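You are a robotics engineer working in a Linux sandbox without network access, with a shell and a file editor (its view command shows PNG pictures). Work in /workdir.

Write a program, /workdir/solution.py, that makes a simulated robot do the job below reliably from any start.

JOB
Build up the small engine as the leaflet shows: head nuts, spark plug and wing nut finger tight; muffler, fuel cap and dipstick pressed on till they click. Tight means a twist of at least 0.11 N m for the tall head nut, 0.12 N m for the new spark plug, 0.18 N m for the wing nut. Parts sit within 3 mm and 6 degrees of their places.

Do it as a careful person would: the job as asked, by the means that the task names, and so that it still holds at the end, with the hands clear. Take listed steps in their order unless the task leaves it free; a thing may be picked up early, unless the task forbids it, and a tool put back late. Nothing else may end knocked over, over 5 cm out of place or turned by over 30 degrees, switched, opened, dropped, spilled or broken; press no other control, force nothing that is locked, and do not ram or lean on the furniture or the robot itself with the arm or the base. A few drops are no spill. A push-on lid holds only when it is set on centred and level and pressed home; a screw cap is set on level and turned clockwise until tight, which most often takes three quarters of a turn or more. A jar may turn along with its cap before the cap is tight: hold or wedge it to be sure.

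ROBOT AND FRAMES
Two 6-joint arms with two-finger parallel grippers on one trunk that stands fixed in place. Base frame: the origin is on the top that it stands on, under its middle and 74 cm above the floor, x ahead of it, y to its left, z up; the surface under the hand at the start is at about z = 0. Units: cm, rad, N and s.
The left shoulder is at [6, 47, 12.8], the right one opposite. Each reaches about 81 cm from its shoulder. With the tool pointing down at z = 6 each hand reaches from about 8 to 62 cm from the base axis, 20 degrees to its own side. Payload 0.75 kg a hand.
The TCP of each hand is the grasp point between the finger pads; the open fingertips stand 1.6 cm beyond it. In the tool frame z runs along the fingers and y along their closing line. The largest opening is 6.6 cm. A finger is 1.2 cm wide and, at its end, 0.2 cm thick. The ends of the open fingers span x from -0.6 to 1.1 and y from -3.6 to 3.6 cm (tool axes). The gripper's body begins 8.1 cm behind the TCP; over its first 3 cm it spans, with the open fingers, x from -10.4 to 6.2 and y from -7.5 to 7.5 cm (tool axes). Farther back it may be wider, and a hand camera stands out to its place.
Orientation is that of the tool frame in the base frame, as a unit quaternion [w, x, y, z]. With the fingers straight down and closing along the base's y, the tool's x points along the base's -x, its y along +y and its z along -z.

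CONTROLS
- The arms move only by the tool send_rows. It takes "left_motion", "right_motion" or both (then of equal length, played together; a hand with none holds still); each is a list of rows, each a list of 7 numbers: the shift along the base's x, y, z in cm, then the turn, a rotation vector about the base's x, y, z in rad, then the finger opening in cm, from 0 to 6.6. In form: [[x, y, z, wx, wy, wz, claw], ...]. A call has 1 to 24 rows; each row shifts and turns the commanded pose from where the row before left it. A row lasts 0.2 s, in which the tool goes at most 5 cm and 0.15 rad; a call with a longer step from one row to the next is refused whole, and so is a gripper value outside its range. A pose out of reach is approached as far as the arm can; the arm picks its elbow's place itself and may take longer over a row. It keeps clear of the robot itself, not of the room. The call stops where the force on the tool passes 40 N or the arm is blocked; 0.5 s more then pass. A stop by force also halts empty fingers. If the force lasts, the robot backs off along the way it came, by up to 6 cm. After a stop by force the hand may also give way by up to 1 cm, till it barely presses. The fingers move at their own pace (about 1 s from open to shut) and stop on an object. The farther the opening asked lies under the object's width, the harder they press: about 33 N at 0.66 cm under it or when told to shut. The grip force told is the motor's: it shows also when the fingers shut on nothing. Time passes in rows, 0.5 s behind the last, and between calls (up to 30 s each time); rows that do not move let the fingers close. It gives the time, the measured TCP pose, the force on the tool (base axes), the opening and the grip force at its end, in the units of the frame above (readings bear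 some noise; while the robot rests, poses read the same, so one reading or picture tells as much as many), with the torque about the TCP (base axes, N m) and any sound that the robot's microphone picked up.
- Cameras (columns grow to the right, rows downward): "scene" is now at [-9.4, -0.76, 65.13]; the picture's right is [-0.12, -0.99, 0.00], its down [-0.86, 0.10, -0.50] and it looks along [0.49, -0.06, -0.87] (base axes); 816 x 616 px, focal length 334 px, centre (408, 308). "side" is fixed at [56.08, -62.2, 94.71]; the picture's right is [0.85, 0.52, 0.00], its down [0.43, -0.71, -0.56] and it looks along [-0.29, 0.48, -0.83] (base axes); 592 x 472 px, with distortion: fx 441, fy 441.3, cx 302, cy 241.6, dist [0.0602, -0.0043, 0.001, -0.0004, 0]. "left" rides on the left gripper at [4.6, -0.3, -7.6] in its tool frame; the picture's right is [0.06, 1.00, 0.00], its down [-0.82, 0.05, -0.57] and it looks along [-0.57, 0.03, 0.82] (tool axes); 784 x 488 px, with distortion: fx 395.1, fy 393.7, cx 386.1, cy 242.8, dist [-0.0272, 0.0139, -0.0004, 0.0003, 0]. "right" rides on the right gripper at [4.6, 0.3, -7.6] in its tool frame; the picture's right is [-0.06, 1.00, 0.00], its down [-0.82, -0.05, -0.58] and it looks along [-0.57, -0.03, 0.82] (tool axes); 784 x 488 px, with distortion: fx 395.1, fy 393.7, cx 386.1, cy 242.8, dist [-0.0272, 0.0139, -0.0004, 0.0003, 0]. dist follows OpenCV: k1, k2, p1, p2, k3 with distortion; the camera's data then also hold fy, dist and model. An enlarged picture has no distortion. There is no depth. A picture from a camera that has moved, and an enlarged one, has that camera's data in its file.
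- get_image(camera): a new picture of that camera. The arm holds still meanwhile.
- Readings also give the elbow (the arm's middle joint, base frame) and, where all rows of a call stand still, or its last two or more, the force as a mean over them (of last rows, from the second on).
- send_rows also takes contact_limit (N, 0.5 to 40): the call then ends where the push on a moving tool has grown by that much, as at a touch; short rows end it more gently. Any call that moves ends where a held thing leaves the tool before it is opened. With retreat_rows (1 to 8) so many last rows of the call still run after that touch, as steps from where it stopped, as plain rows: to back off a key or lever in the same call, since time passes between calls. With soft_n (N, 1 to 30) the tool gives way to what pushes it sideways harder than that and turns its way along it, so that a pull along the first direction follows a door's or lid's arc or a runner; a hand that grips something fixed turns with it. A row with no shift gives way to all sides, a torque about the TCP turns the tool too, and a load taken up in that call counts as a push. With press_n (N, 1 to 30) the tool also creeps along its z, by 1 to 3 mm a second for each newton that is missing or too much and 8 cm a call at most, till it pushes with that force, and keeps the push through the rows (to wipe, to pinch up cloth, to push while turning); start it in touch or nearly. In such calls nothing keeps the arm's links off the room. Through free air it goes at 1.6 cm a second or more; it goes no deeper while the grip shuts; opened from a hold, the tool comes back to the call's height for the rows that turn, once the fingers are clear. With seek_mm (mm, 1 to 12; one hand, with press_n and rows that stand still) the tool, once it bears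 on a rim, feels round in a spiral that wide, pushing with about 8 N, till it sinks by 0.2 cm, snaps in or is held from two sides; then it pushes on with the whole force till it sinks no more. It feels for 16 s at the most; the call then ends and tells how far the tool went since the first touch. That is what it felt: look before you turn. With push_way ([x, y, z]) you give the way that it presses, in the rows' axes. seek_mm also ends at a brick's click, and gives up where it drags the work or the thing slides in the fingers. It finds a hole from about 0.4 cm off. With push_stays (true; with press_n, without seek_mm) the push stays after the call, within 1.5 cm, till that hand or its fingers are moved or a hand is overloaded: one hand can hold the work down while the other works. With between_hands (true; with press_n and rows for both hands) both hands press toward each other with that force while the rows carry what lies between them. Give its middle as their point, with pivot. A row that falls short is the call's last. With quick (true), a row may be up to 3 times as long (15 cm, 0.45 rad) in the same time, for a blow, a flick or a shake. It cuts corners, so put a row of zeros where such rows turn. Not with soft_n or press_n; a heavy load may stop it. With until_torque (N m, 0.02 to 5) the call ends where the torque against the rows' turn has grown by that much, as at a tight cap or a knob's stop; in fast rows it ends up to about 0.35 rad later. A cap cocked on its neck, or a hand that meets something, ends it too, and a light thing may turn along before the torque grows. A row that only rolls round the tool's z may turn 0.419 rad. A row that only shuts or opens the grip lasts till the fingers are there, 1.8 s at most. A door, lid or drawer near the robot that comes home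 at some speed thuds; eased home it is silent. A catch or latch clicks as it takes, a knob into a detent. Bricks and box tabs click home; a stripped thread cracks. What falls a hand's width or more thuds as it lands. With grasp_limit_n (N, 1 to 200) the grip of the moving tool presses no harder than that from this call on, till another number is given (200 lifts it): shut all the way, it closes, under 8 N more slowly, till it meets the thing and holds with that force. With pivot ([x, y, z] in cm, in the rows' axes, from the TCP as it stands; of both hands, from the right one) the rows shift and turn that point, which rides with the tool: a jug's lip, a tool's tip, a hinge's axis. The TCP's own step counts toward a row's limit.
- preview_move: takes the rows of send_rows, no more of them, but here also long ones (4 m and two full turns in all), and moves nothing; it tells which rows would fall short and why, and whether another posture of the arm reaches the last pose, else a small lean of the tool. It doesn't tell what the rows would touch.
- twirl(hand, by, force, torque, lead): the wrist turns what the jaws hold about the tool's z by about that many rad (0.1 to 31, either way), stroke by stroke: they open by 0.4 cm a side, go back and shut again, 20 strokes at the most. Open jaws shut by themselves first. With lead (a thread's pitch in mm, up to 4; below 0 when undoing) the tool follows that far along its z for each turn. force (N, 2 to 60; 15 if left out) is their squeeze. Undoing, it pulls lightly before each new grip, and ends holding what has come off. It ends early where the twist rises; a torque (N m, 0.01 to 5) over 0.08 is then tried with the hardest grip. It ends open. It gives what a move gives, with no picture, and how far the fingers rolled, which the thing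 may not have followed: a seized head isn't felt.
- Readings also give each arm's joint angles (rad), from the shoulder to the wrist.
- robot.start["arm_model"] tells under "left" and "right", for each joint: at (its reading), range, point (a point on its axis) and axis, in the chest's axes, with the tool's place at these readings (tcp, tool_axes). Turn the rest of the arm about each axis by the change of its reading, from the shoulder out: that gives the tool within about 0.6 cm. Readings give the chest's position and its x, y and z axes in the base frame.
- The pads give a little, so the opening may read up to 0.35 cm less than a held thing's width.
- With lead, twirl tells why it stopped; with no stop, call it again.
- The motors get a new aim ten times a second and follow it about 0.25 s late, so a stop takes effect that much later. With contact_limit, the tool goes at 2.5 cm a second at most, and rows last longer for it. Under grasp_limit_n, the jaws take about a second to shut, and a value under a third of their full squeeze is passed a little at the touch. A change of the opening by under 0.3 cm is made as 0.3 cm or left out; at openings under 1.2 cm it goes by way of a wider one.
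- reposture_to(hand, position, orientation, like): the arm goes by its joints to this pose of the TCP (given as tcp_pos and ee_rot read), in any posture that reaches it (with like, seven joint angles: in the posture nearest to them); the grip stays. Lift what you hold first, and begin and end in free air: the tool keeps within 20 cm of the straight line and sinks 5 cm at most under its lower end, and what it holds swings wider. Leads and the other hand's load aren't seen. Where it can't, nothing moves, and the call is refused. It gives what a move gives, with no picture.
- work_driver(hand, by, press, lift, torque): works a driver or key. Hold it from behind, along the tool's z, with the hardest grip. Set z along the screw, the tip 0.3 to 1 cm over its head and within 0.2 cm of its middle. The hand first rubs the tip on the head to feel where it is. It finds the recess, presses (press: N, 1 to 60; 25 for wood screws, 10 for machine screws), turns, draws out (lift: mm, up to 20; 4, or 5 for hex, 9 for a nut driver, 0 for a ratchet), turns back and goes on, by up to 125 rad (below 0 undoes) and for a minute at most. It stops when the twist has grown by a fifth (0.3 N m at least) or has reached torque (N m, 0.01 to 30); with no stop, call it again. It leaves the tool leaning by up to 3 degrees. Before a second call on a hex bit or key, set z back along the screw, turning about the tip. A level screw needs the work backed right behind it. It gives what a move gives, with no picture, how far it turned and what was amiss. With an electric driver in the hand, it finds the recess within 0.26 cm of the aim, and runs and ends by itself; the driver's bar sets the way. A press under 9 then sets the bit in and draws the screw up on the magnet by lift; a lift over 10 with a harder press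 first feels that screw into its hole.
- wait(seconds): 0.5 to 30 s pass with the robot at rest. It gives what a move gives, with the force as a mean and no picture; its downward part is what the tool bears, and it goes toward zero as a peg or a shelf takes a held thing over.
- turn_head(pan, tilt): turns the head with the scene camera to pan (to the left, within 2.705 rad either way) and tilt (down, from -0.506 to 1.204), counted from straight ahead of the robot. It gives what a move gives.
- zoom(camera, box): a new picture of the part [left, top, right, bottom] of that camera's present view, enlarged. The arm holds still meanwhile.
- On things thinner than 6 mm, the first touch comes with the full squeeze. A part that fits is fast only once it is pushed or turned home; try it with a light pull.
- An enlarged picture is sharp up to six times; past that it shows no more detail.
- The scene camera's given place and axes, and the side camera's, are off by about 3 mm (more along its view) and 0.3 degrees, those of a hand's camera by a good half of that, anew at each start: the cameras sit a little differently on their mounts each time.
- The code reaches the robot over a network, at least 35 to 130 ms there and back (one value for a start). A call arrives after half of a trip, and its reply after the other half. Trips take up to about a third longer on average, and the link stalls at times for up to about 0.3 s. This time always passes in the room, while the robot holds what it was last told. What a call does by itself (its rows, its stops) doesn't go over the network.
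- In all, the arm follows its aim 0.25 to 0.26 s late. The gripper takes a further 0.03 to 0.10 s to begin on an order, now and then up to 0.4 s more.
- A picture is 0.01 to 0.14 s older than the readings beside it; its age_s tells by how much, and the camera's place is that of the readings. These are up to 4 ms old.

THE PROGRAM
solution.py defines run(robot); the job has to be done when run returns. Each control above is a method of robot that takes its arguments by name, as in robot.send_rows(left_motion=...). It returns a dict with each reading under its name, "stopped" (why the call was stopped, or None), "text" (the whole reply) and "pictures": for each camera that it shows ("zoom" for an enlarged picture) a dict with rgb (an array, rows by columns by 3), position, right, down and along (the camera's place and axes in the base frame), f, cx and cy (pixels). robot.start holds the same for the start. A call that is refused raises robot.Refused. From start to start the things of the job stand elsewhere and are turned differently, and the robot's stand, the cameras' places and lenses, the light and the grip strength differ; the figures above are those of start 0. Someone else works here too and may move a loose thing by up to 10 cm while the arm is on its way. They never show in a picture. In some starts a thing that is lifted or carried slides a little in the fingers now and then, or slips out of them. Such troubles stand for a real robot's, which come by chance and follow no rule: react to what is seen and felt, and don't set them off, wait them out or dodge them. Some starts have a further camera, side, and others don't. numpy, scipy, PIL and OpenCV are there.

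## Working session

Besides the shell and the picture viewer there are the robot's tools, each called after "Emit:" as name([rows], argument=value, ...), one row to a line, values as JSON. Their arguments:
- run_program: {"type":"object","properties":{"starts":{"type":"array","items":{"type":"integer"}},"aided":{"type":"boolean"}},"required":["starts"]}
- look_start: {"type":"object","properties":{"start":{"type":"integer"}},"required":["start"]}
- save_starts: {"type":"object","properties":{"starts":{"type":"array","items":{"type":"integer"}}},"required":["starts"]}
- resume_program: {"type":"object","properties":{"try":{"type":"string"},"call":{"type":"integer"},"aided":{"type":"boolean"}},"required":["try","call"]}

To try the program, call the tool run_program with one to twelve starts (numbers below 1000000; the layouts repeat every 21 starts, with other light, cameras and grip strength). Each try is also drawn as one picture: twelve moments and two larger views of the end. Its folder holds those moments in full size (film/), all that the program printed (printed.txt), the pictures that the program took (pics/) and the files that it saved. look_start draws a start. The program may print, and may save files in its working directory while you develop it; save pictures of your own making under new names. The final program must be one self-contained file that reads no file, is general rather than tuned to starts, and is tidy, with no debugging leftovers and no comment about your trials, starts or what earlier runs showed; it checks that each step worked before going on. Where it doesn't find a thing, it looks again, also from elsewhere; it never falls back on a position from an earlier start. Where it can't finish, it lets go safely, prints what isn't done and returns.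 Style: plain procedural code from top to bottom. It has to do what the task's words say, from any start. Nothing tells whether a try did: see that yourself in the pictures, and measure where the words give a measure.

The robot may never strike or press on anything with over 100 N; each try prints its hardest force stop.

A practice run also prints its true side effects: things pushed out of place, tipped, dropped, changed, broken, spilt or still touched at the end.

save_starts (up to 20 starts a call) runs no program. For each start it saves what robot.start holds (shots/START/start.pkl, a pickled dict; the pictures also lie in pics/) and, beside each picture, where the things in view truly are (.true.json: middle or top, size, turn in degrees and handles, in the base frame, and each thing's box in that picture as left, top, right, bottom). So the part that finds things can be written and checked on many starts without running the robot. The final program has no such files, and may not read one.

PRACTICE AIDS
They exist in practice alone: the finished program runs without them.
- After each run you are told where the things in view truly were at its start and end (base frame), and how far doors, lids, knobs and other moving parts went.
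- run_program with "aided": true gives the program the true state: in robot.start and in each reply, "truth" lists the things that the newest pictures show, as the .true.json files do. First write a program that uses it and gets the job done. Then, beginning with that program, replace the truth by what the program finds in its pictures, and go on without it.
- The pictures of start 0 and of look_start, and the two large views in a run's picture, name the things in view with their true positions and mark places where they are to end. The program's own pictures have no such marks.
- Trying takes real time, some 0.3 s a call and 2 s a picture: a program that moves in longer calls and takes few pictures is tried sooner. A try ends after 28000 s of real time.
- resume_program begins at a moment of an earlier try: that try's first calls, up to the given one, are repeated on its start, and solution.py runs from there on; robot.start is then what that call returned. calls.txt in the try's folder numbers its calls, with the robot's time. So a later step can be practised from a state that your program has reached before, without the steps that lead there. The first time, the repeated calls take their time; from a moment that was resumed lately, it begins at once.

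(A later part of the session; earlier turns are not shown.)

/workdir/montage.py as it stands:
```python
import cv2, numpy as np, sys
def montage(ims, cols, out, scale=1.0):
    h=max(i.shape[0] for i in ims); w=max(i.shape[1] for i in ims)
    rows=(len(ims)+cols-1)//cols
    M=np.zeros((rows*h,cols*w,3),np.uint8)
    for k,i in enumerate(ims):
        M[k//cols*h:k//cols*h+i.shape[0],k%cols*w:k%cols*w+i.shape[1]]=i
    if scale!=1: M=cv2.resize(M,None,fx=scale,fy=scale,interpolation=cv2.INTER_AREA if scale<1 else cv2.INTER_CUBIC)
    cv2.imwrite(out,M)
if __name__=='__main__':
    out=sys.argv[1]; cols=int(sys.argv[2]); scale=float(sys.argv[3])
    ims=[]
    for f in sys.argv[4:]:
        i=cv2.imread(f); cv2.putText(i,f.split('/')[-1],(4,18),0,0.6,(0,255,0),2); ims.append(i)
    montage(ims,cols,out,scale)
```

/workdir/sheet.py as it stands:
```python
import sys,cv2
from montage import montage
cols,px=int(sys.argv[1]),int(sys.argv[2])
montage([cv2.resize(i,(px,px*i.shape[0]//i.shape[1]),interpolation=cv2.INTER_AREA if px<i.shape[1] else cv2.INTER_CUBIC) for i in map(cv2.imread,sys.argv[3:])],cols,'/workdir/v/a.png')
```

```bash
cd /workdir && cat src/k_handling.py
```

```text
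# ---------------------------------------------------------------- seeing a part from close by

FINE = [0.2, 0.15, 0.1, 0.07, 0.05, 0.04]


def new_part(name, frame):
    return SimpleNamespace(name=name, frame=frame, hand=None, in_hand=None, seat=None, seated=False)


def lose(part, why):
    world.parts = [kept for kept in world.parts if kept is not part]
    raise Trouble(f'the {part.name} {why}')


def doubt(part, why, hand=None):
    """Gives up a part that may have moved or have been mistaken, unless a hand finds it anew; a spot that fails twice is ruled out."""
    world.parts = [kept for kept in world.parts if kept is not part]
    if hand:
        find_with(hand)
    if part.name in missing():
        world.ruled_out.append((part.name, middle_of(part.name, part.frame)))
    raise Trouble(f'the {part.name} {why}')


def middle_of(name, frame):
    return place(frame, shape_of(name).middle)


def folds_of(name):
    return KINDS[name].folds if name in KINDS else 2


def twins(name, frame):
    """A pose and, of a hexagon, the one turned on by half a face."""
    return [frame @ spin for spin in SPINS[:1 + 2 * (folds_of(name) == 6):2]]


def lookalikes(name, frame):
    """Ways to rest that are easily taken for this one: a plate turned by quarters or off its stand, a part tipped or turned over."""
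    spot = middle_of(name, frame)[:2]
    if folds_of(name) == 1:
        steps = (0, STAND_TOP * np.sign(STAND_TOP / 2 - frame[2, 3]))[:1 + (name == 'gasket')]
        return [shifted(frame @ spin, UP * step) for step in steps for spin in SPINS[::6]][1:]
    if abs(frame[2, 2]) > 0.9 and {UPRIGHT, UPSIDE_DOWN} <= set(KINDS[name].poses):
        return [resting_pose(name, spot, heading(frame[:3, 1]), 180 * (frame[2, 2] > 0), 0)]
    return [resting_pose(name, spot, heading(frame[:3, 2]), lean, spin)
            for lean, spin in KINDS[name].poses if lean % 180 and folds_of(name) == 2]


def resting_freedom(name, frame, reach, height=0.15):
    lying = tilt(frame) > 0.5
    turns = [0.1 if lying and folds_of(name) == 2 else 0.012, 0.012, min(0.3 * reach, 0.2) * bool(lying or folds_of(name))]
    return freedom(middle_of(name, frame), [reach, reach, height], turns, about_z(heading(frame[:3, 2])))


def leaning_freedom(name, frame, reach):
    return freedom(middle_of(name, frame), [reach, reach, 0.3], [0.15, 0.15, 0.2])


def sight_part(part, start, views, reach):
    """Fits a part that stands about in some views, the newest first; tells whether it is there."""
    name, shape = part.name, shape_of(part.name)
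    hide_behind(views, [part])
    results = [search(shape, twins(name, frame), views, resting_freedom(name, frame, reach * 0.6), reach)
               for frame in [start] + lookalikes(name, start) * (not part.seated)]
    result = max(results, key=lambda found: evidence(found, 0.05 * (found is results[0])))
    leaning = search(shape, twins(name, result.frame), views, leaning_freedom(name, result.frame, reach * 0.6), reach)
    if evidence(leaning, -0.1) > evidence(result):
        result = leaning
    newest = fit(shape, result.frame, views[:1], resting_freedom(name, result.frame, 0.05, 0.05), FINE[2:])
    if len(views) > 1 and newest.count > 20 and newest.score < 0.2:  # it has been moved since the earlier views
        del views[1:]
        return sight_part(part, start, views, reach)
    if result.score < 0.4 or result.count <= 20:
        return False
    part.frame = result.frame
    note_stand(part)
    return True


def note_stand(part):
    """The gasket's stand is taken to be right under it, until the gasket has once been lifted."""
    if part.name == 'gasket' and abs(part.frame[2, 3] - STAND_TOP) < 0.6 and 'gasket' not in world.lifted:
        world.furniture['stand'] = shifted(part.frame, -UP * part.frame[2, 3])


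def sight_held(part, views):
    """Fits a part in the fingers. It likely sits as before, but it may have slid."""
    hide_behind(views, [part])
    tool, shape = tool_now(part.hand), shape_of(part.name)
    before, pivot, axes = tool @ part.in_hand, place(tool, UP * 1.1), tool[:3, :3]
    free = freedom(pivot, [0.06, 0.07, 0.06], [0.03, 0.03, 0.03], axes)
    result = max((fit(shape, start, views, free, FINE) for start in twins(part.name, before)), key=lambda found: found.score)
    swings = [(0, angle, 0) for angle in (0, -0.1, 0.1, -0.2, 0.2, -0.3, 0.3)] + [(0, 0, angle) for angle in (-0.15, 0.15, -0.3, 0.3)]
    starts = [start for swing in swings for start in twins(part.name, turned(before, axes @ swing, pivot))]
    slid = search(shape, starts, views, freedom(pivot, [0.3, 0.08, 0.3], [0.04, 0.1, 0.06], axes), 1.0, 2)
    if (slid.score > result.score + 0.08 + 0.1 * (result.score > 0.5) and slid.count > 0.4 * result.count
            and evidence(slid) > evidence(result)):
        result = slid
    if result.score < 0.3 or result.count < 15 or width_now(part.hand) < 0.2:
        raise Trouble(f'the {part.name} is not in the hand')
    part.in_hand = inverse(tool) @ result.frame


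def views_round(part, hand):
    """Views of a part's seat from the working hand, the idle hand and the head, and the seat's pose in them."""
    park(other(hand), watching=True)
    views = [look(hand)]
    engine = sight_engine(views[0])
    engine = world.engine if engine is None else engine
    for camera in (other(hand), 'scene'):
        view = look(camera, place(engine, (*part.seat[:2, 3], DECK + 1)), 9)
        result = fit_engine(view, 0.25)
        if result is not None:
            view.frame = engine @ inverse(result.frame) @ view.frame
            views.append(view)
    return views, engine @ part.seat


def sight_seated(part, hand, least_score=0.35):
    """Fits a part on or above its seat; gives its height, or None if it isn't there."""
    kind, shape = KINDS[part.name], shape_of(part.name)
    views, seat = views_round(part, hand)
    seat, turns = unspun(part.name, seat, part.frame), np.arange(36 // kind.folds if kind.folds > 1 else 1) * 10 * DEG
    play = 0.12 if part.name in ('element', 'strainer') else 0.04
    free = freedom(middle_of(part.name, seat), [play, play, 0.4], [0.015, 0.015, 0.15 if kind.folds > 1 else 0.01])
    starts = [shifted(seat, UP * height) @ pose(rotation=about_z(angle))
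              for height in np.arange(0, kind.entry + 0.3, 0.4) for angle in turns]
    result = search(shape, starts, hide_behind(views, [part]), free, 0.3, 3)
    if result.score < least_score or result.count < 15:
        return None
    part.frame = result.frame
    return place(inverse(seat), result.frame[:3, 3])[2]


# ---------------------------------------------------------------- taking and putting

NUDGES = [(0, 0), (0, 0), (0.1, 0), (-0.1, 0), (0, 0.1), (0, -0.1)]


def unspun(name, target, frame):
    """The target, turned about its axis as the frame is, if the part's spin makes no difference."""
    if KINDS[name].folds == 1:
        return target
    rotation = (inverse(target) @ frame)[:3, :3]
    return target @ pose(rotation=about_z(np.arctan2(rotation[1, 0] - rotation[0, 1], rotation[0, 0] + rotation[1, 1])))


def carried_along(name, before, after):
    """The least motion that takes a part from one pose to another."""
    return (after if KINDS[name].folds == 2 else unspun(name, after, before)) @ inverse(before)


def tool_for(part, target, like):
    """The tool's pose, nearest to another one, that brings the held part to a target."""
    return unspun(part.name, target, like @ part.in_hand) @ inverse(part.in_hand)


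def take(part, plan):
    """Picks a part up; if it lies so that the plan no longer serves, tells so and leaves it."""
    hand, grasp, arm, start = plan.hand, plan.grasp, world.arms[plan.hand], part.frame
    park(other(hand))
    world.tried.append(plan.pick)
    travel(hand, backward(hand, backed(plan.pick, 5.5)), min(open_width(grasp) + 0.5, 6.6))
    views = []
    for back in (2.8, 0.8, 0):
        views.insert(0, look(hand))
        if not sight_part(part, start, views, 1.5):
            world.tried.pop()
            doubt(part, 'is not where it was', hand)
        seen = part.frame
        before, now = outer_points(part.name, np.array([start, seen]))[..., 2].min(1)
        drift = UP * min(wrapped(now - before, STAND_TOP), now)
        part.frame = shifted(seen, -drift)
        pick = carried_along(part.name, start, part.frame) @ plan.pick
        pick = shifted(pick, UP * max(-over_table(pick, open_width(grasp)), 0))
        if norm(difference(plan.pick, pick)[2:] * [0.25, 1, 1, 1]) > 0.2:
            world.tried.pop()
            return False
        if back > 1 and arm_room(hand, backward(hand, line(backed(pick, 4), pick, 4)), open_width(grasp), things([part])).min() < -0.1:
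            return False
        pick = shifted(pick, drift)
        arm.opening = open_width(grasp)
        glide(hand, backed(pick, back), 0.8, back > 1)
        settle(hand, backed(pick, back), 0.06 if grasp.sink else 0.1, UP * TIP)
    if grasp.sink:
        pick = backed(pick, -grasp.sink)
        set_fingers(hand, 0, grasp_limit_n=3)
        glide(hand, pick, 0.15, False)
    if (tool_now(hand) - pick)[2, 3] > 0.35 + grasp.sink / 3:
        raise Trouble(f'the fingers do not get down to the {part.name}')
    set_fingers(hand, 0, grasp_limit_n=KINDS[part.name].squeeze)
    lifted = shifted(tool_now(hand), UP * lift_of(part))
    part.hand, part.in_hand, part.seated = hand, inverse(tool_now(hand)) @ seen, False
    world.lifted.add(part.name)
    part.in_hand[1, 3] -= place(part.in_hand, grasp.at)[1]
    glide(hand, lifted, 0.5, False)
    if (lifted - tool_now(hand))[2, 3] > 0.25:  # the load weighs the arm down
        settle(hand, lifted, 0.15)
    sight_held(part, [look(hand)])
    return True


def height_over(part, seat):
    return place(inverse(seat), (tool_now(part.hand) @ part.in_hand)[:3, 3])[2]


def lower_into(part, put, lowest):
    """Brings the held part over its seat and down to a height above it; where it catches, tries again close by."""
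    hand, kind = part.hand, KINDS[part.name]
    over = tool_for(part, shifted(world.engine @ part.seat, UP * (kind.entry + 1.5)), put)
    travel(hand, raised(hand, backward(hand, over), 1.0))
    for attempt, nudge in enumerate(NUDGES):
        for above in (0.8, 0.25)[attempt > 0:]:
            views, seat = views_round(part, hand)
            sight_held(part, views)
            target = shifted(seat, (*nudge, 0))
            settle(hand, tool_for(part, shifted(target, UP * (kind.entry + above)), put), 0.04 + 0.1 * above, part.in_hand[:3, 3])
        for height in sorted({max(kind.entry - 0.7, lowest), lowest}, reverse=True):
            goal, foot = tool_for(part, shifted(target, UP * height), put), part.in_hand[:3, 3]
            highest = max(height, kind.stop) + min(0.35, (kind.entry - kind.stop) / 2)
            glide(hand, goal, 0.25, False)
            if (height_over(part, seat) > highest
                    or kind.folds == 1 and norm((place(tool_now(hand), foot) - place(goal, foot))[:2]) > 0.1):
                settle(hand, goal, 0.12, foot)
            if height_over(part, seat) > highest:
                break
        else:
            if part.name == 'gasket':  # on over the dowels, as far as the fingertips let it
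                settle(hand, tool_for(part, shifted(target, UP * 0.5), put), 0.12, foot)
            return shifted(seat, UP * kind.stop)
        glide(hand, tool_for(part, shifted(target, UP * (kind.entry + 0.8)), put), 0.5, False)
    raise Trouble(f'the {part.name} does not go in')


def let_go(part, frame):
    hand, opening = part.hand, min(width_now(part.hand) + 0.3 + KINDS[part.name].spread, 6.6)
    frame = unspun(part.name, frame, tool_now(hand) @ part.in_hand)
    set_fingers(hand, opening)
    part.hand, part.frame = None, frame
    if width_now(hand) < opening - 0.4:  # the fingers have wedged in a recess
        set_fingers(hand, width_now(hand) - 0.05)
        glide(hand, shifted(tool_now(hand), UP * 0.7), 0.15, False)
        set_fingers(hand, opening)
    glide(hand, backed(tool_now(hand), 3.5), 0.7)


def put_down(part, put, target):
    """Sets the held part on the table."""
    hand = part.hand
    travel(hand, backward(hand, tool_for(part, shifted(target, UP * 3), put)))
    glide(hand, tool_for(part, shifted(target, UP * 0.5), put), 0.6)
    down = tool_for(part, shifted(target, -UP * 0.15), put)
    glide(hand, shifted(down, UP * max(-over_table(down, width_now(hand) + 1), 0)), 0.2, False)
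    let_go(part, shifted(target, -UP * 0.1))
    if 0.5 < tilt(target) < 1:
        part.frame = resting_pose(part.name, (middle_of(part.name, target) - 2 * target[:3, 2])[:2], 0, *UPRIGHT)


def best_put(part, goals):
    """The tool's pose and the goal that serve best for a held part as it sits in the fingers, if any do."""
    openings = np.minimum(width_now(part.hand) + np.array([0.2, 0.2 + KINDS[part.name].spread]), 6.6)
    puts = put_options(goals, part.hand, inverse(part.in_hand), openings[0])
    costs = with_room(part.hand, puts, openings, things([part]))
    return (puts.tools[costs.argmin()], puts.index[costs.argmin()]) if np.isfinite(costs).any() else (None, None)


def revised(part, plan, goals):
    """The planned pose for putting and its goal, or better ones if the part has shifted in the fingers."""
    change = difference(plan.put, tool_for(part, goals.frames[plan.goal], plan.put))
    put, goal = best_put(part, goals) if norm(change[:3]) > 0.8 or norm(change[3:]) > 0.15 else (plan.put, plan.goal)
    if put is None:
        raise Trouble(f'the {part.name} sits askew in the fingers')
    return put, goal


def bring(part):
    """Takes a part, by way of the table if it lies awkwardly, and sets it on its seat; gives the hand that did it."""
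    for _ in range(6):
        goals = goals_on_engine(part.name, part.seat)
        plan = plan_move(part, goals)
        if plan.cost > 4.0:
            table = goals_on_table(part, goals)
            first = plan_move(part, table, odd_grasps(part))
            if first.cost + 1 < plan.cost:
                if take(part, first):
                    put, goal = revised(part, first, table)
                    put_down(part, put, table.frames[goal])
                continue
        if np.isfinite(plan.cost) and take(part, plan):
            put, goal = revised(part, plan, goals)
            frame, part.seated = lower_into(part, put, goals.heights[goal]), True
            let_go(part, frame)
            return plan.hand
    doubt(part, 'cannot be taken')


# ---------------------------------------------------------------- screwing and pressing

def twist_now(hand):
    """The torque against a clockwise turn, the wrist's friction included."""
    return -np.dot(world.reading[hand + '_wrist_torque'], tool_now(hand)[:3, 2])


def roll(hand, angle, opening, joints=None, **limits):
    """Sets the fingers and turns the last joint alone, the others resting at some angles; tells if it got through."""
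    arm, count = world.arms[hand], int(abs(angle) / 0.41) + 1
    aim = arm.aim if joints is None else np.r_[aim_for(hand, joints)[:5], arm.aim[5]]
    rows = rows_through(hand, [aim], arm.opening) * (joints is not None) + [([0.0] * 6 + [opening], aim)] * (opening != arm.opening)
    row = [0.0] * 3 + (forward(hand, aim)[:3, 2] * angle / count).tolist() + [opening]
    arm.opening = opening
    return send(hand, rows + [(row, aim + angle * np.eye(6)[5])] * count, **limits)


def from_above(part, hold, opening, lean_cost, sweep):
    """The hand and the pose for a grip along a part's axis, leaning no more than the reach asks."""
    point, options = place(part.frame, hold.at), []
    for hand, lean in product(HANDS, np.array([0, 2, 3, 4, 5, 6.5, 10, 15, 22]) * DEG):
        axis = np.cross(UP, unit((SHOULDER[hand] - point) * [1, 1, 0]))
        tools = np.array([turned(frame @ gripping(hold), axis * lean, point)
                          for frame in part.frame @ SPINS[::24 // (KINDS[part.name].folds or 8)]])
        costs, joints = visit_costs(hand, tools[:, None])
        room = arm_room(hand, joints[:, 0], opening, things([part]))
        costs += lean_cost * lean * (1 + 6 * lean) + 12 * (0.58 - joints[:, 0, 2]).clip(0)
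        costs += np.where((room.min() if sweep else room) > 0, 0, 10) + 0.1 * np.abs(joints[:, 0, 5] + sweep)
        options.append((costs.min(), hand, tools[costs.argmin()]))
    cost, hand, tool = min(options, key=lambda option: option[0])
    if cost > 10:
        raise Trouble(f'the {part.name} is out of reach')
    return hand, tool


def hover_over(part, hand, tool, opening):
    """Goes to just above a pose at a part on its seat and looks; gives the corrected pose and the part's height."""
    start, kind = part.frame, KINDS[part.name]
    park(other(hand), watching=True)
    travel(hand, raised(hand, backward(hand, tool), 2.6), opening)
    height = sight_seated(part, hand)
    if height is None:
        lose(part, 'is not on its place')
    spin = heading((inverse(start) @ part.frame)[:3, 0]) * bool(kind.folds)
    spin = wrapped(spin, 2 * np.pi / (kind.folds or 1))
    return shifted(tool, part.frame[:3, 3] - start[:3, 3]) @ pose(rotation=about_z(-spin)), height


def wrist_friction(hand):
    opening, rest, twists = world.arms[hand].opening, sunk(hand, 0.15), []
    for angle in (0.15, -0.15):
        roll(hand, angle, opening, rest, grasp_limit_n=200)
        twists.append(twist_now(hand))
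    return np.clip((twists[0] - twists[1]) / 2, 0.07, 0.2)


def screw_down(part):
    """Turns a part down its thread until it is tight: in long strokes at first, then feeling the twist step by step."""
    kind = KINDS[part.name]
    thread, face, lead = kind.thread, 2 * np.pi / kind.folds, kind.thread.pitch / (2 * np.pi)
    opening, end = thread.hold.width + 0.75, (face * (5.4 // face) + thread.play) / 2
    hand, tool = from_above(part, thread.hold, opening, 25, end)
    arm, (tool, first) = world.arms[hand], hover_over(part, hand, tool, opening)
    glide(hand, backed(tool, 1.2), 0.6)
    settle(hand, tool, 0.07, UP)
    friction, twist, wary, play = wrist_friction(hand), 0.0, 0, thread.play
    height = kind.stop if first > kind.stop - 0.25 else first
    while twist < thread.twist and height > -0.4:
        rest = None
        if arm.aim[5] > end - 0.05 and twist < 0.1 or arm.aim[5] > 2.9:
            rest, play = backward(hand, shifted(tool, UP * (max(height, 0) - first))), thread.play
            roll(hand, -face * ((arm.aim[5] + end + 0.1 - play) // face) - play, opening, rest)
            settle(hand, forward(hand, np.r_[rest[:5], joints_now(hand)[5]]), 0.2, UP)
        before, free = joints_now(hand)[5], min(end - arm.aim[5], (height - 0.08) / lead + play)
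        if free > 0.5 and wary <= 0 and twist < 0.1:
            wary = 0 if roll(hand, free, thread.shut, rest, until_torque=0.16) else 2
        else:
            roll(hand, 0.08 if twist > 0.1 or wary == 2 else 0.15 if thread.play else 0.3, thread.shut, rest)
            wary -= 1
        done = max(joints_now(hand)[5] - before, 0.05)
        twist, height, play = twist_now(hand) - friction, height - max(done - play, 0) * lead, max(play - done, 0)
        if width_now(hand) < 1.0:
            twist, height = 0.0, -1.0
    jammed = height > 0.2 or norm((place(tool_now(hand), UP) - place(tool, UP))[:2]) > 0.45
    roll(hand, -thread.play / 2, opening + 0.3)
    glide(hand, forward(hand, raised(hand, joints_now(hand), 2.8)), 0.7)
    if twist < thread.twist or jammed:
        raise Trouble(f'the {part.name} does not get tight')
    return hand


def press_home(part):
    """Pushes a part down with the shut fingers, harder and harder, until it clicks; a valve only until it is down."""
    kind = KINDS[part.name]
    hand, tool = from_above(part, grip(kind.top, 0, TIP), 0.0, 3, 0)
    tool, height = hover_over(part, hand, tool, 2.0)
    set_fingers(hand, 0, grasp_limit_n=200)
    settle(hand, shifted(tool, UP * 0.3), 0.1, UP * TIP)
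    for force in (10, 17, 24, 30):
        reply = ask('send_rows', **{hand + '_motion': [[0.0] * 7] * 10}, press_n=force, push_way=[0, 0, -1])
        if world.clicked or reply['stopped'] or tool_now(hand)[2, 3] < tool[2, 3] - height - (0.8 if kind.stop else 0):
            break
    retake(hand)
    travel(hand, raised(hand, joints_now(hand), 3.5), 2.0)
    return hand
```

```bash
cd /workdir && P=runs/054_start224/pics; rm -f v/a.png; python3 sheet.py 4 400 $(ls $P | grep png | awk -F_ '$1>=1259 && $1<=1288' | sort -n | sed "s#^#$P/#"); ls $P | grep png | awk -F_ '$1>=1259 && $1<=1288' | sort -n | tr '\n' ' '
```

```text
1259_left.png 1262_left.png 1263_zoom.png 1264_zoom.png 1268_left.png 1269_zoom.png 1270_zoom.png 1276_left.png 1277_zoom.png 1278_zoom.png 1280_left.png 1281_zoom.png 1282_zoom.png 
```

View /workdir/v/a.png

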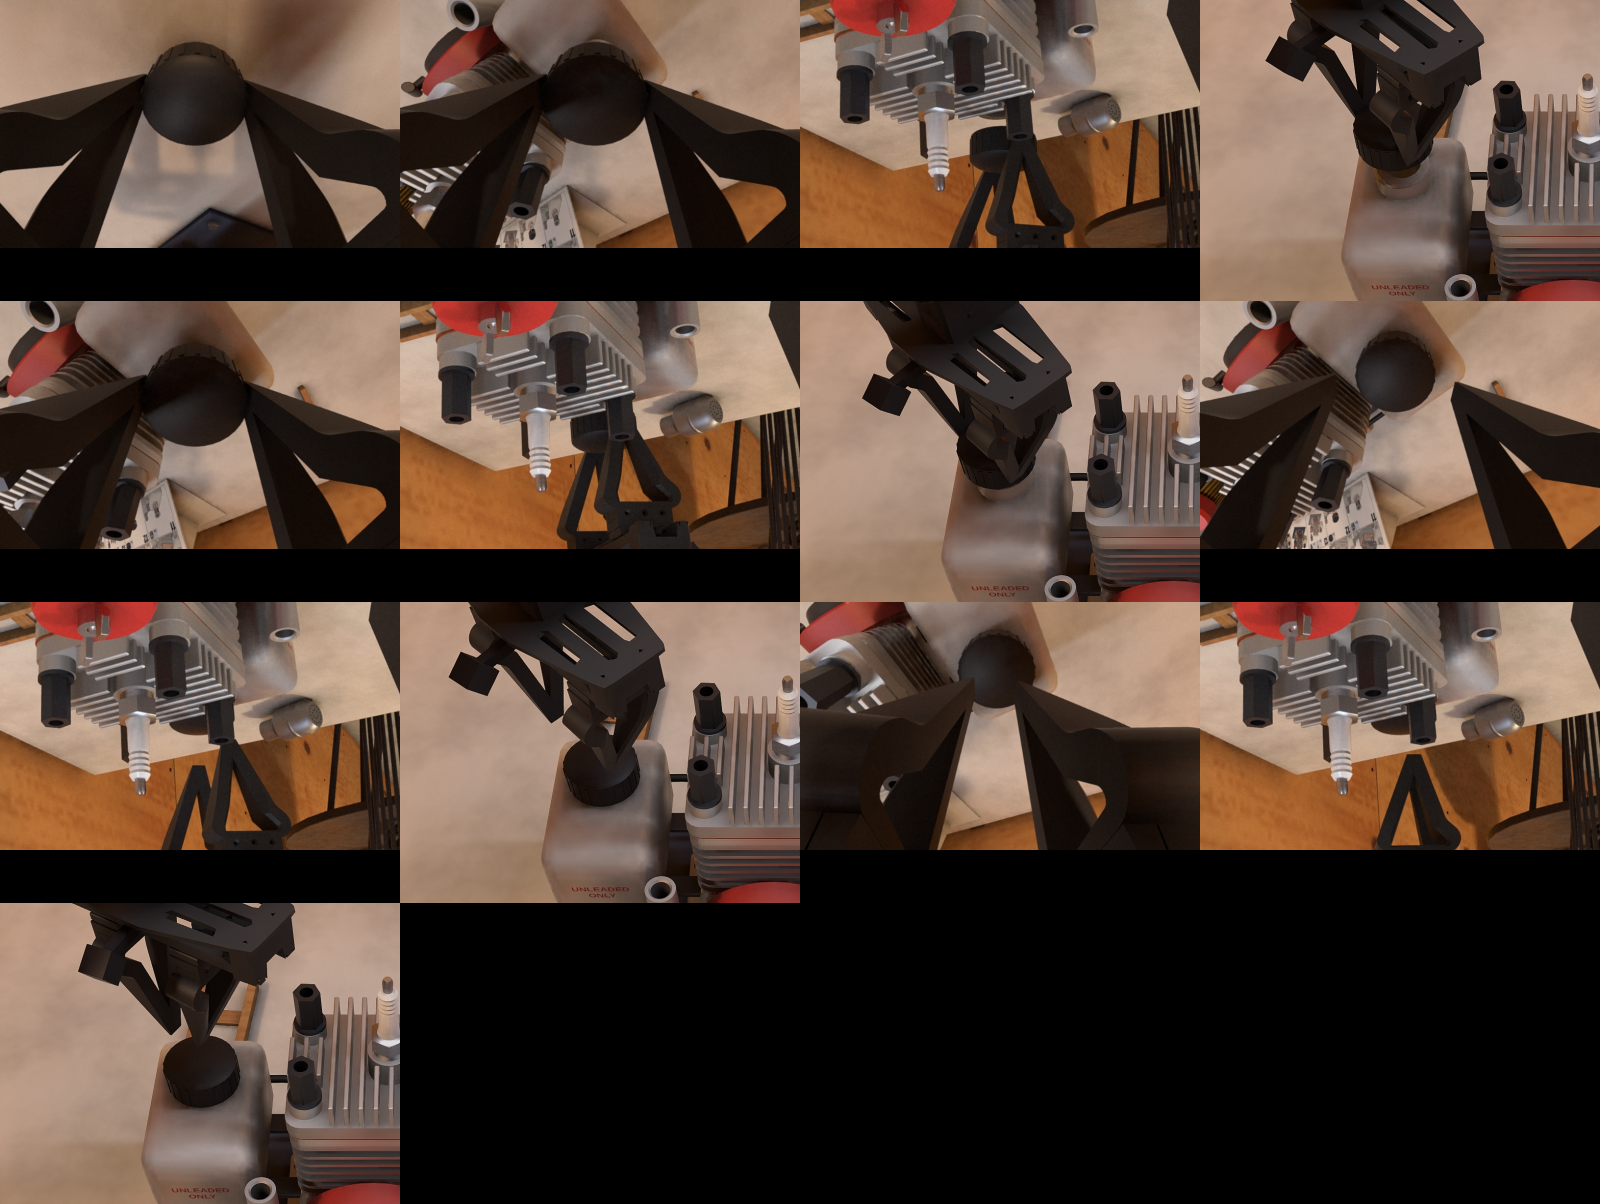

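```bash
cd /workdir && P=runs/054_start224/pics; rm -f v/a.png; L=$(ls $P | grep png | awk -F_ '$1>=1305 && $1<=1352' | sort -n); echo $L; python3 sheet.py 5 340 $(for f in $L; do echo $P/$f; done)
```

```text
1307_right.png 1314_right.png 1318_right.png 1319_zoom.png 1320_zoom.png 1323_right.png 1324_zoom.png 1325_zoom.png 1333_right.png 1334_zoom.png 1335_zoom.png 1339_left.png 1340_zoom.png 1341_zoom.png 1344_scene.png 1345_zoom.png 1346_zoom.png 1347_zoom.png 1348_zoom.png 1349_zoom.png 1350_zoom.png 1351_zoom.png 1352_zoom.png
```

View /workdir/v/a.png

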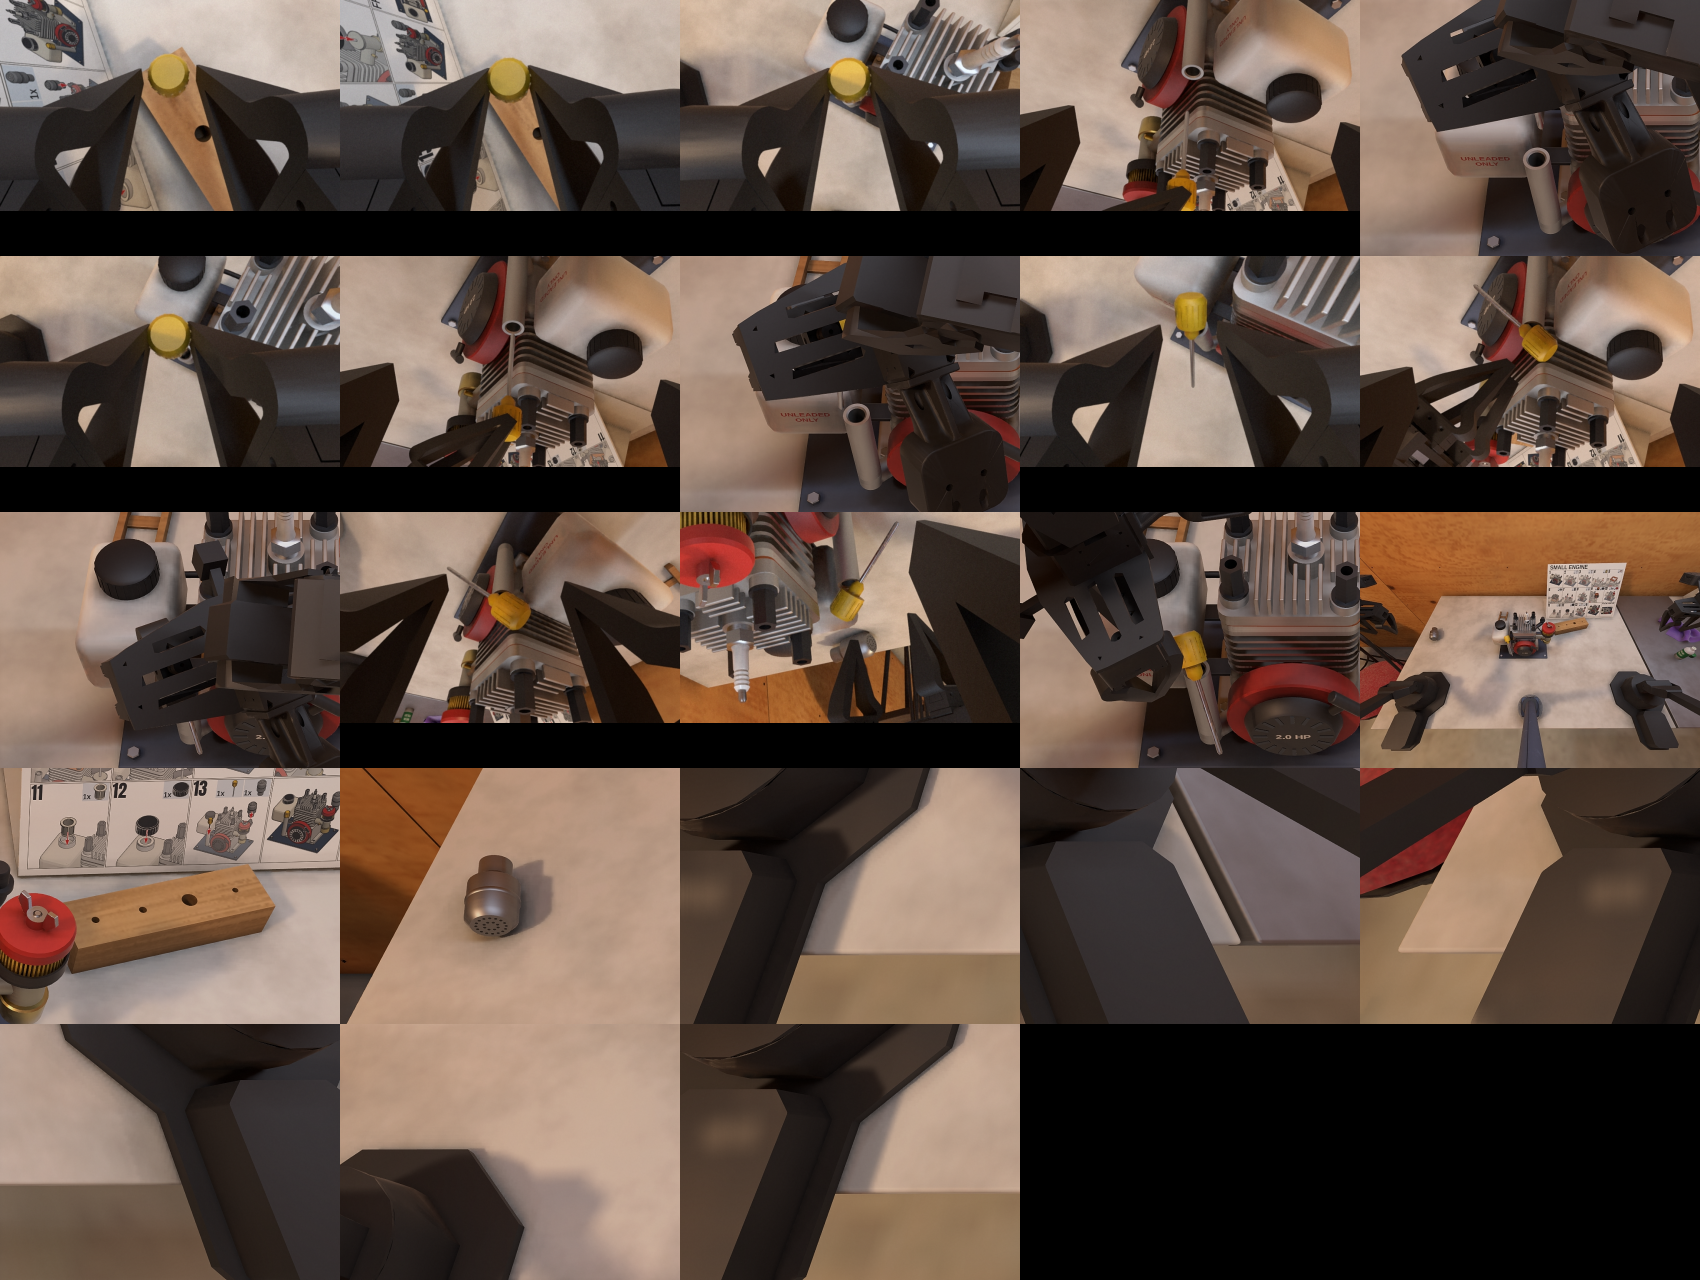

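```bash
cd /workdir && P=runs/054_start224/pics; rm -f v/a.png; python3 sheet.py 2 784 $P/1318_right.png $P/1319_zoom.png $P/1323_right.png $P/1324_zoom.png; cat mk.sh mk3.sh mk4.sh; cat dev.py | head -150; grep -n -A3 "'dipstick'" src/f_things.py
```

```text
#!/bin/bash
# mk.sh [until] | mk.sh RUN CALL from [until]
if [ $# -le 1 ]; then body="begin(Logged(robot)); persist(get_ready) and steps_from(0,${1:-19})"; else body="restore(robot,'/workdir/runs/$1/ck_$2.pkl'); steps_from($3,${4:-19})"; fi
cat > /workdir/solution.py <<F
import sys; sys.path.insert(0,'/workdir')
exec(open('/workdir/dev.py').read())
def job(robot): $body
def run(robot):
    instrument()
    guarded(lambda: job(robot))
F
#!/bin/bash
cat > /workdir/solution.py <<G
import sys; sys.path.insert(0,'/workdir')
exec(open('/workdir/dev.py').read())
def job(robot): begin(Logged(robot)); persist(get_ready) and drop_job($1)
def run(robot):
    instrument()
    guarded(lambda: job(robot))
G
#!/bin/bash
# mk4.sh "python call" [RUN CALL]
if [ $# -le 1 ]; then body="begin(Logged(robot)); persist(get_ready) and $1"; else body="restore(robot,'/workdir/runs/$2/ck_$3.pkl'); $1"; fi
cat > /workdir/solution.py <<G
import sys; sys.path.insert(0,'/workdir')
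exec(open('/workdir/dev.py').read())
def job(robot): $body
def run(robot):
    instrument()
    guarded(lambda: job(robot))
G
import glob, pickle, json, time, sys
def load_src(g, upto='z'):
    for f in sorted(glob.glob('/workdir/src/*.py')):
        if f.split('/')[-1][0]<=upto: exec(compile(open(f).read(),f,'exec'),g)
load_src(globals())
np.set_printoptions(precision=2,suppress=True,linewidth=170)
from montage import montage
from cam import loadcam, loadrun
def draw(view,items,scale=1,crop=None,gain=1.0,label=None):
    """items: (shape,frame[,colour]); crop: (point, half size cm)"""
    im=cv2.convertScaleAbs(view.rgb[:,:,::-1],alpha=gain); o=np.zeros(2)
    if crop is not None:
        c=project(view,np.array(crop[0],float)); r=crop[1]*pixels_per_cm(view,np.array(crop[0],float)); scale=crop[2]/(2*r); o=c-r
        im=cv2.warpAffine(im,np.c_[np.eye(2)*scale,-o*scale],(crop[2],crop[2]),flags=cv2.INTER_CUBIC)
    else: im=cv2.warpAffine(im,np.c_[np.eye(2)*scale,[0,0]],tuple((view.size*scale).astype(int)),flags=cv2.INTER_CUBIC)
    for it in items:
        e=visible_edges(it[0],it[1],view)
        for u in (project(view,place(it[1],e[:,:3]))-o)*scale: cv2.circle(im,(int(u[0]*16),int(u[1]*16)),14,it[2] if len(it)>2 else (0,255,0),-1,cv2.LINE_AA,4)
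    if label: cv2.putText(im,label,(4,18),0,0.55,(255,255,0),2)
    return im
exec(open('/workdir/devtruth.py').read())
exec(open('/workdir/harness.py').read())
world.lifted=set()
95:    'dipstick': [lathe([(0, 0), (0.19, 0), (0.19, 6.3), (0.58, 6.8), (0.58, 7.7), (1.15, 7.7), (1.15, 9.67), (0.86, 10), (0, 10)])],
96-    'muffler': [lathe([(1.0, 0), (1.34, 0), (1.34, 1.9), (2.09, 2.7), (2.09, 4.4), (2.17, 4.6), (2.09, 4.8), (2.09, 6.8),
97-                       (1.59, 7.5), (0, 7.5), (0, 1.8), (1.0, 1.8)])],
98-    'rack': [prism(oblong(-2.8, 2.8, -10, 10), 0, RACK_TOP)] + [ring(0.35, RACK_TOP, (0, y)) for y in RACK_HOLES],
--
183:    'dipstick': kind([(*OIL_TUBE, 5.8)], 7.7, [0.5],
184-                     [grip(8.8, 2.3, 0.9), grip(7.2, 1.16, 1.2, DEAR), grip(4.0, 0.38, 1.3, DEAR + 0.5)],
185-                     [(83, 0)], stop=0.25, top=10.0),
186-    'muffler': kind([(*SPIGOT, 12.8)], 1.7, [0.5], [grip(3.7, 4.18, 0.8), grip(5.7, 4.18, 0.8, 0.1)],
--
194:    'dipstick': (-0.4, 0.5), 'muffler': (-0.58, 0.07), 'rack': (-0.41, 0.4)}
195:RACK_FEET = {'spark plug': 2.75, 'dipstick': 0.3}
```

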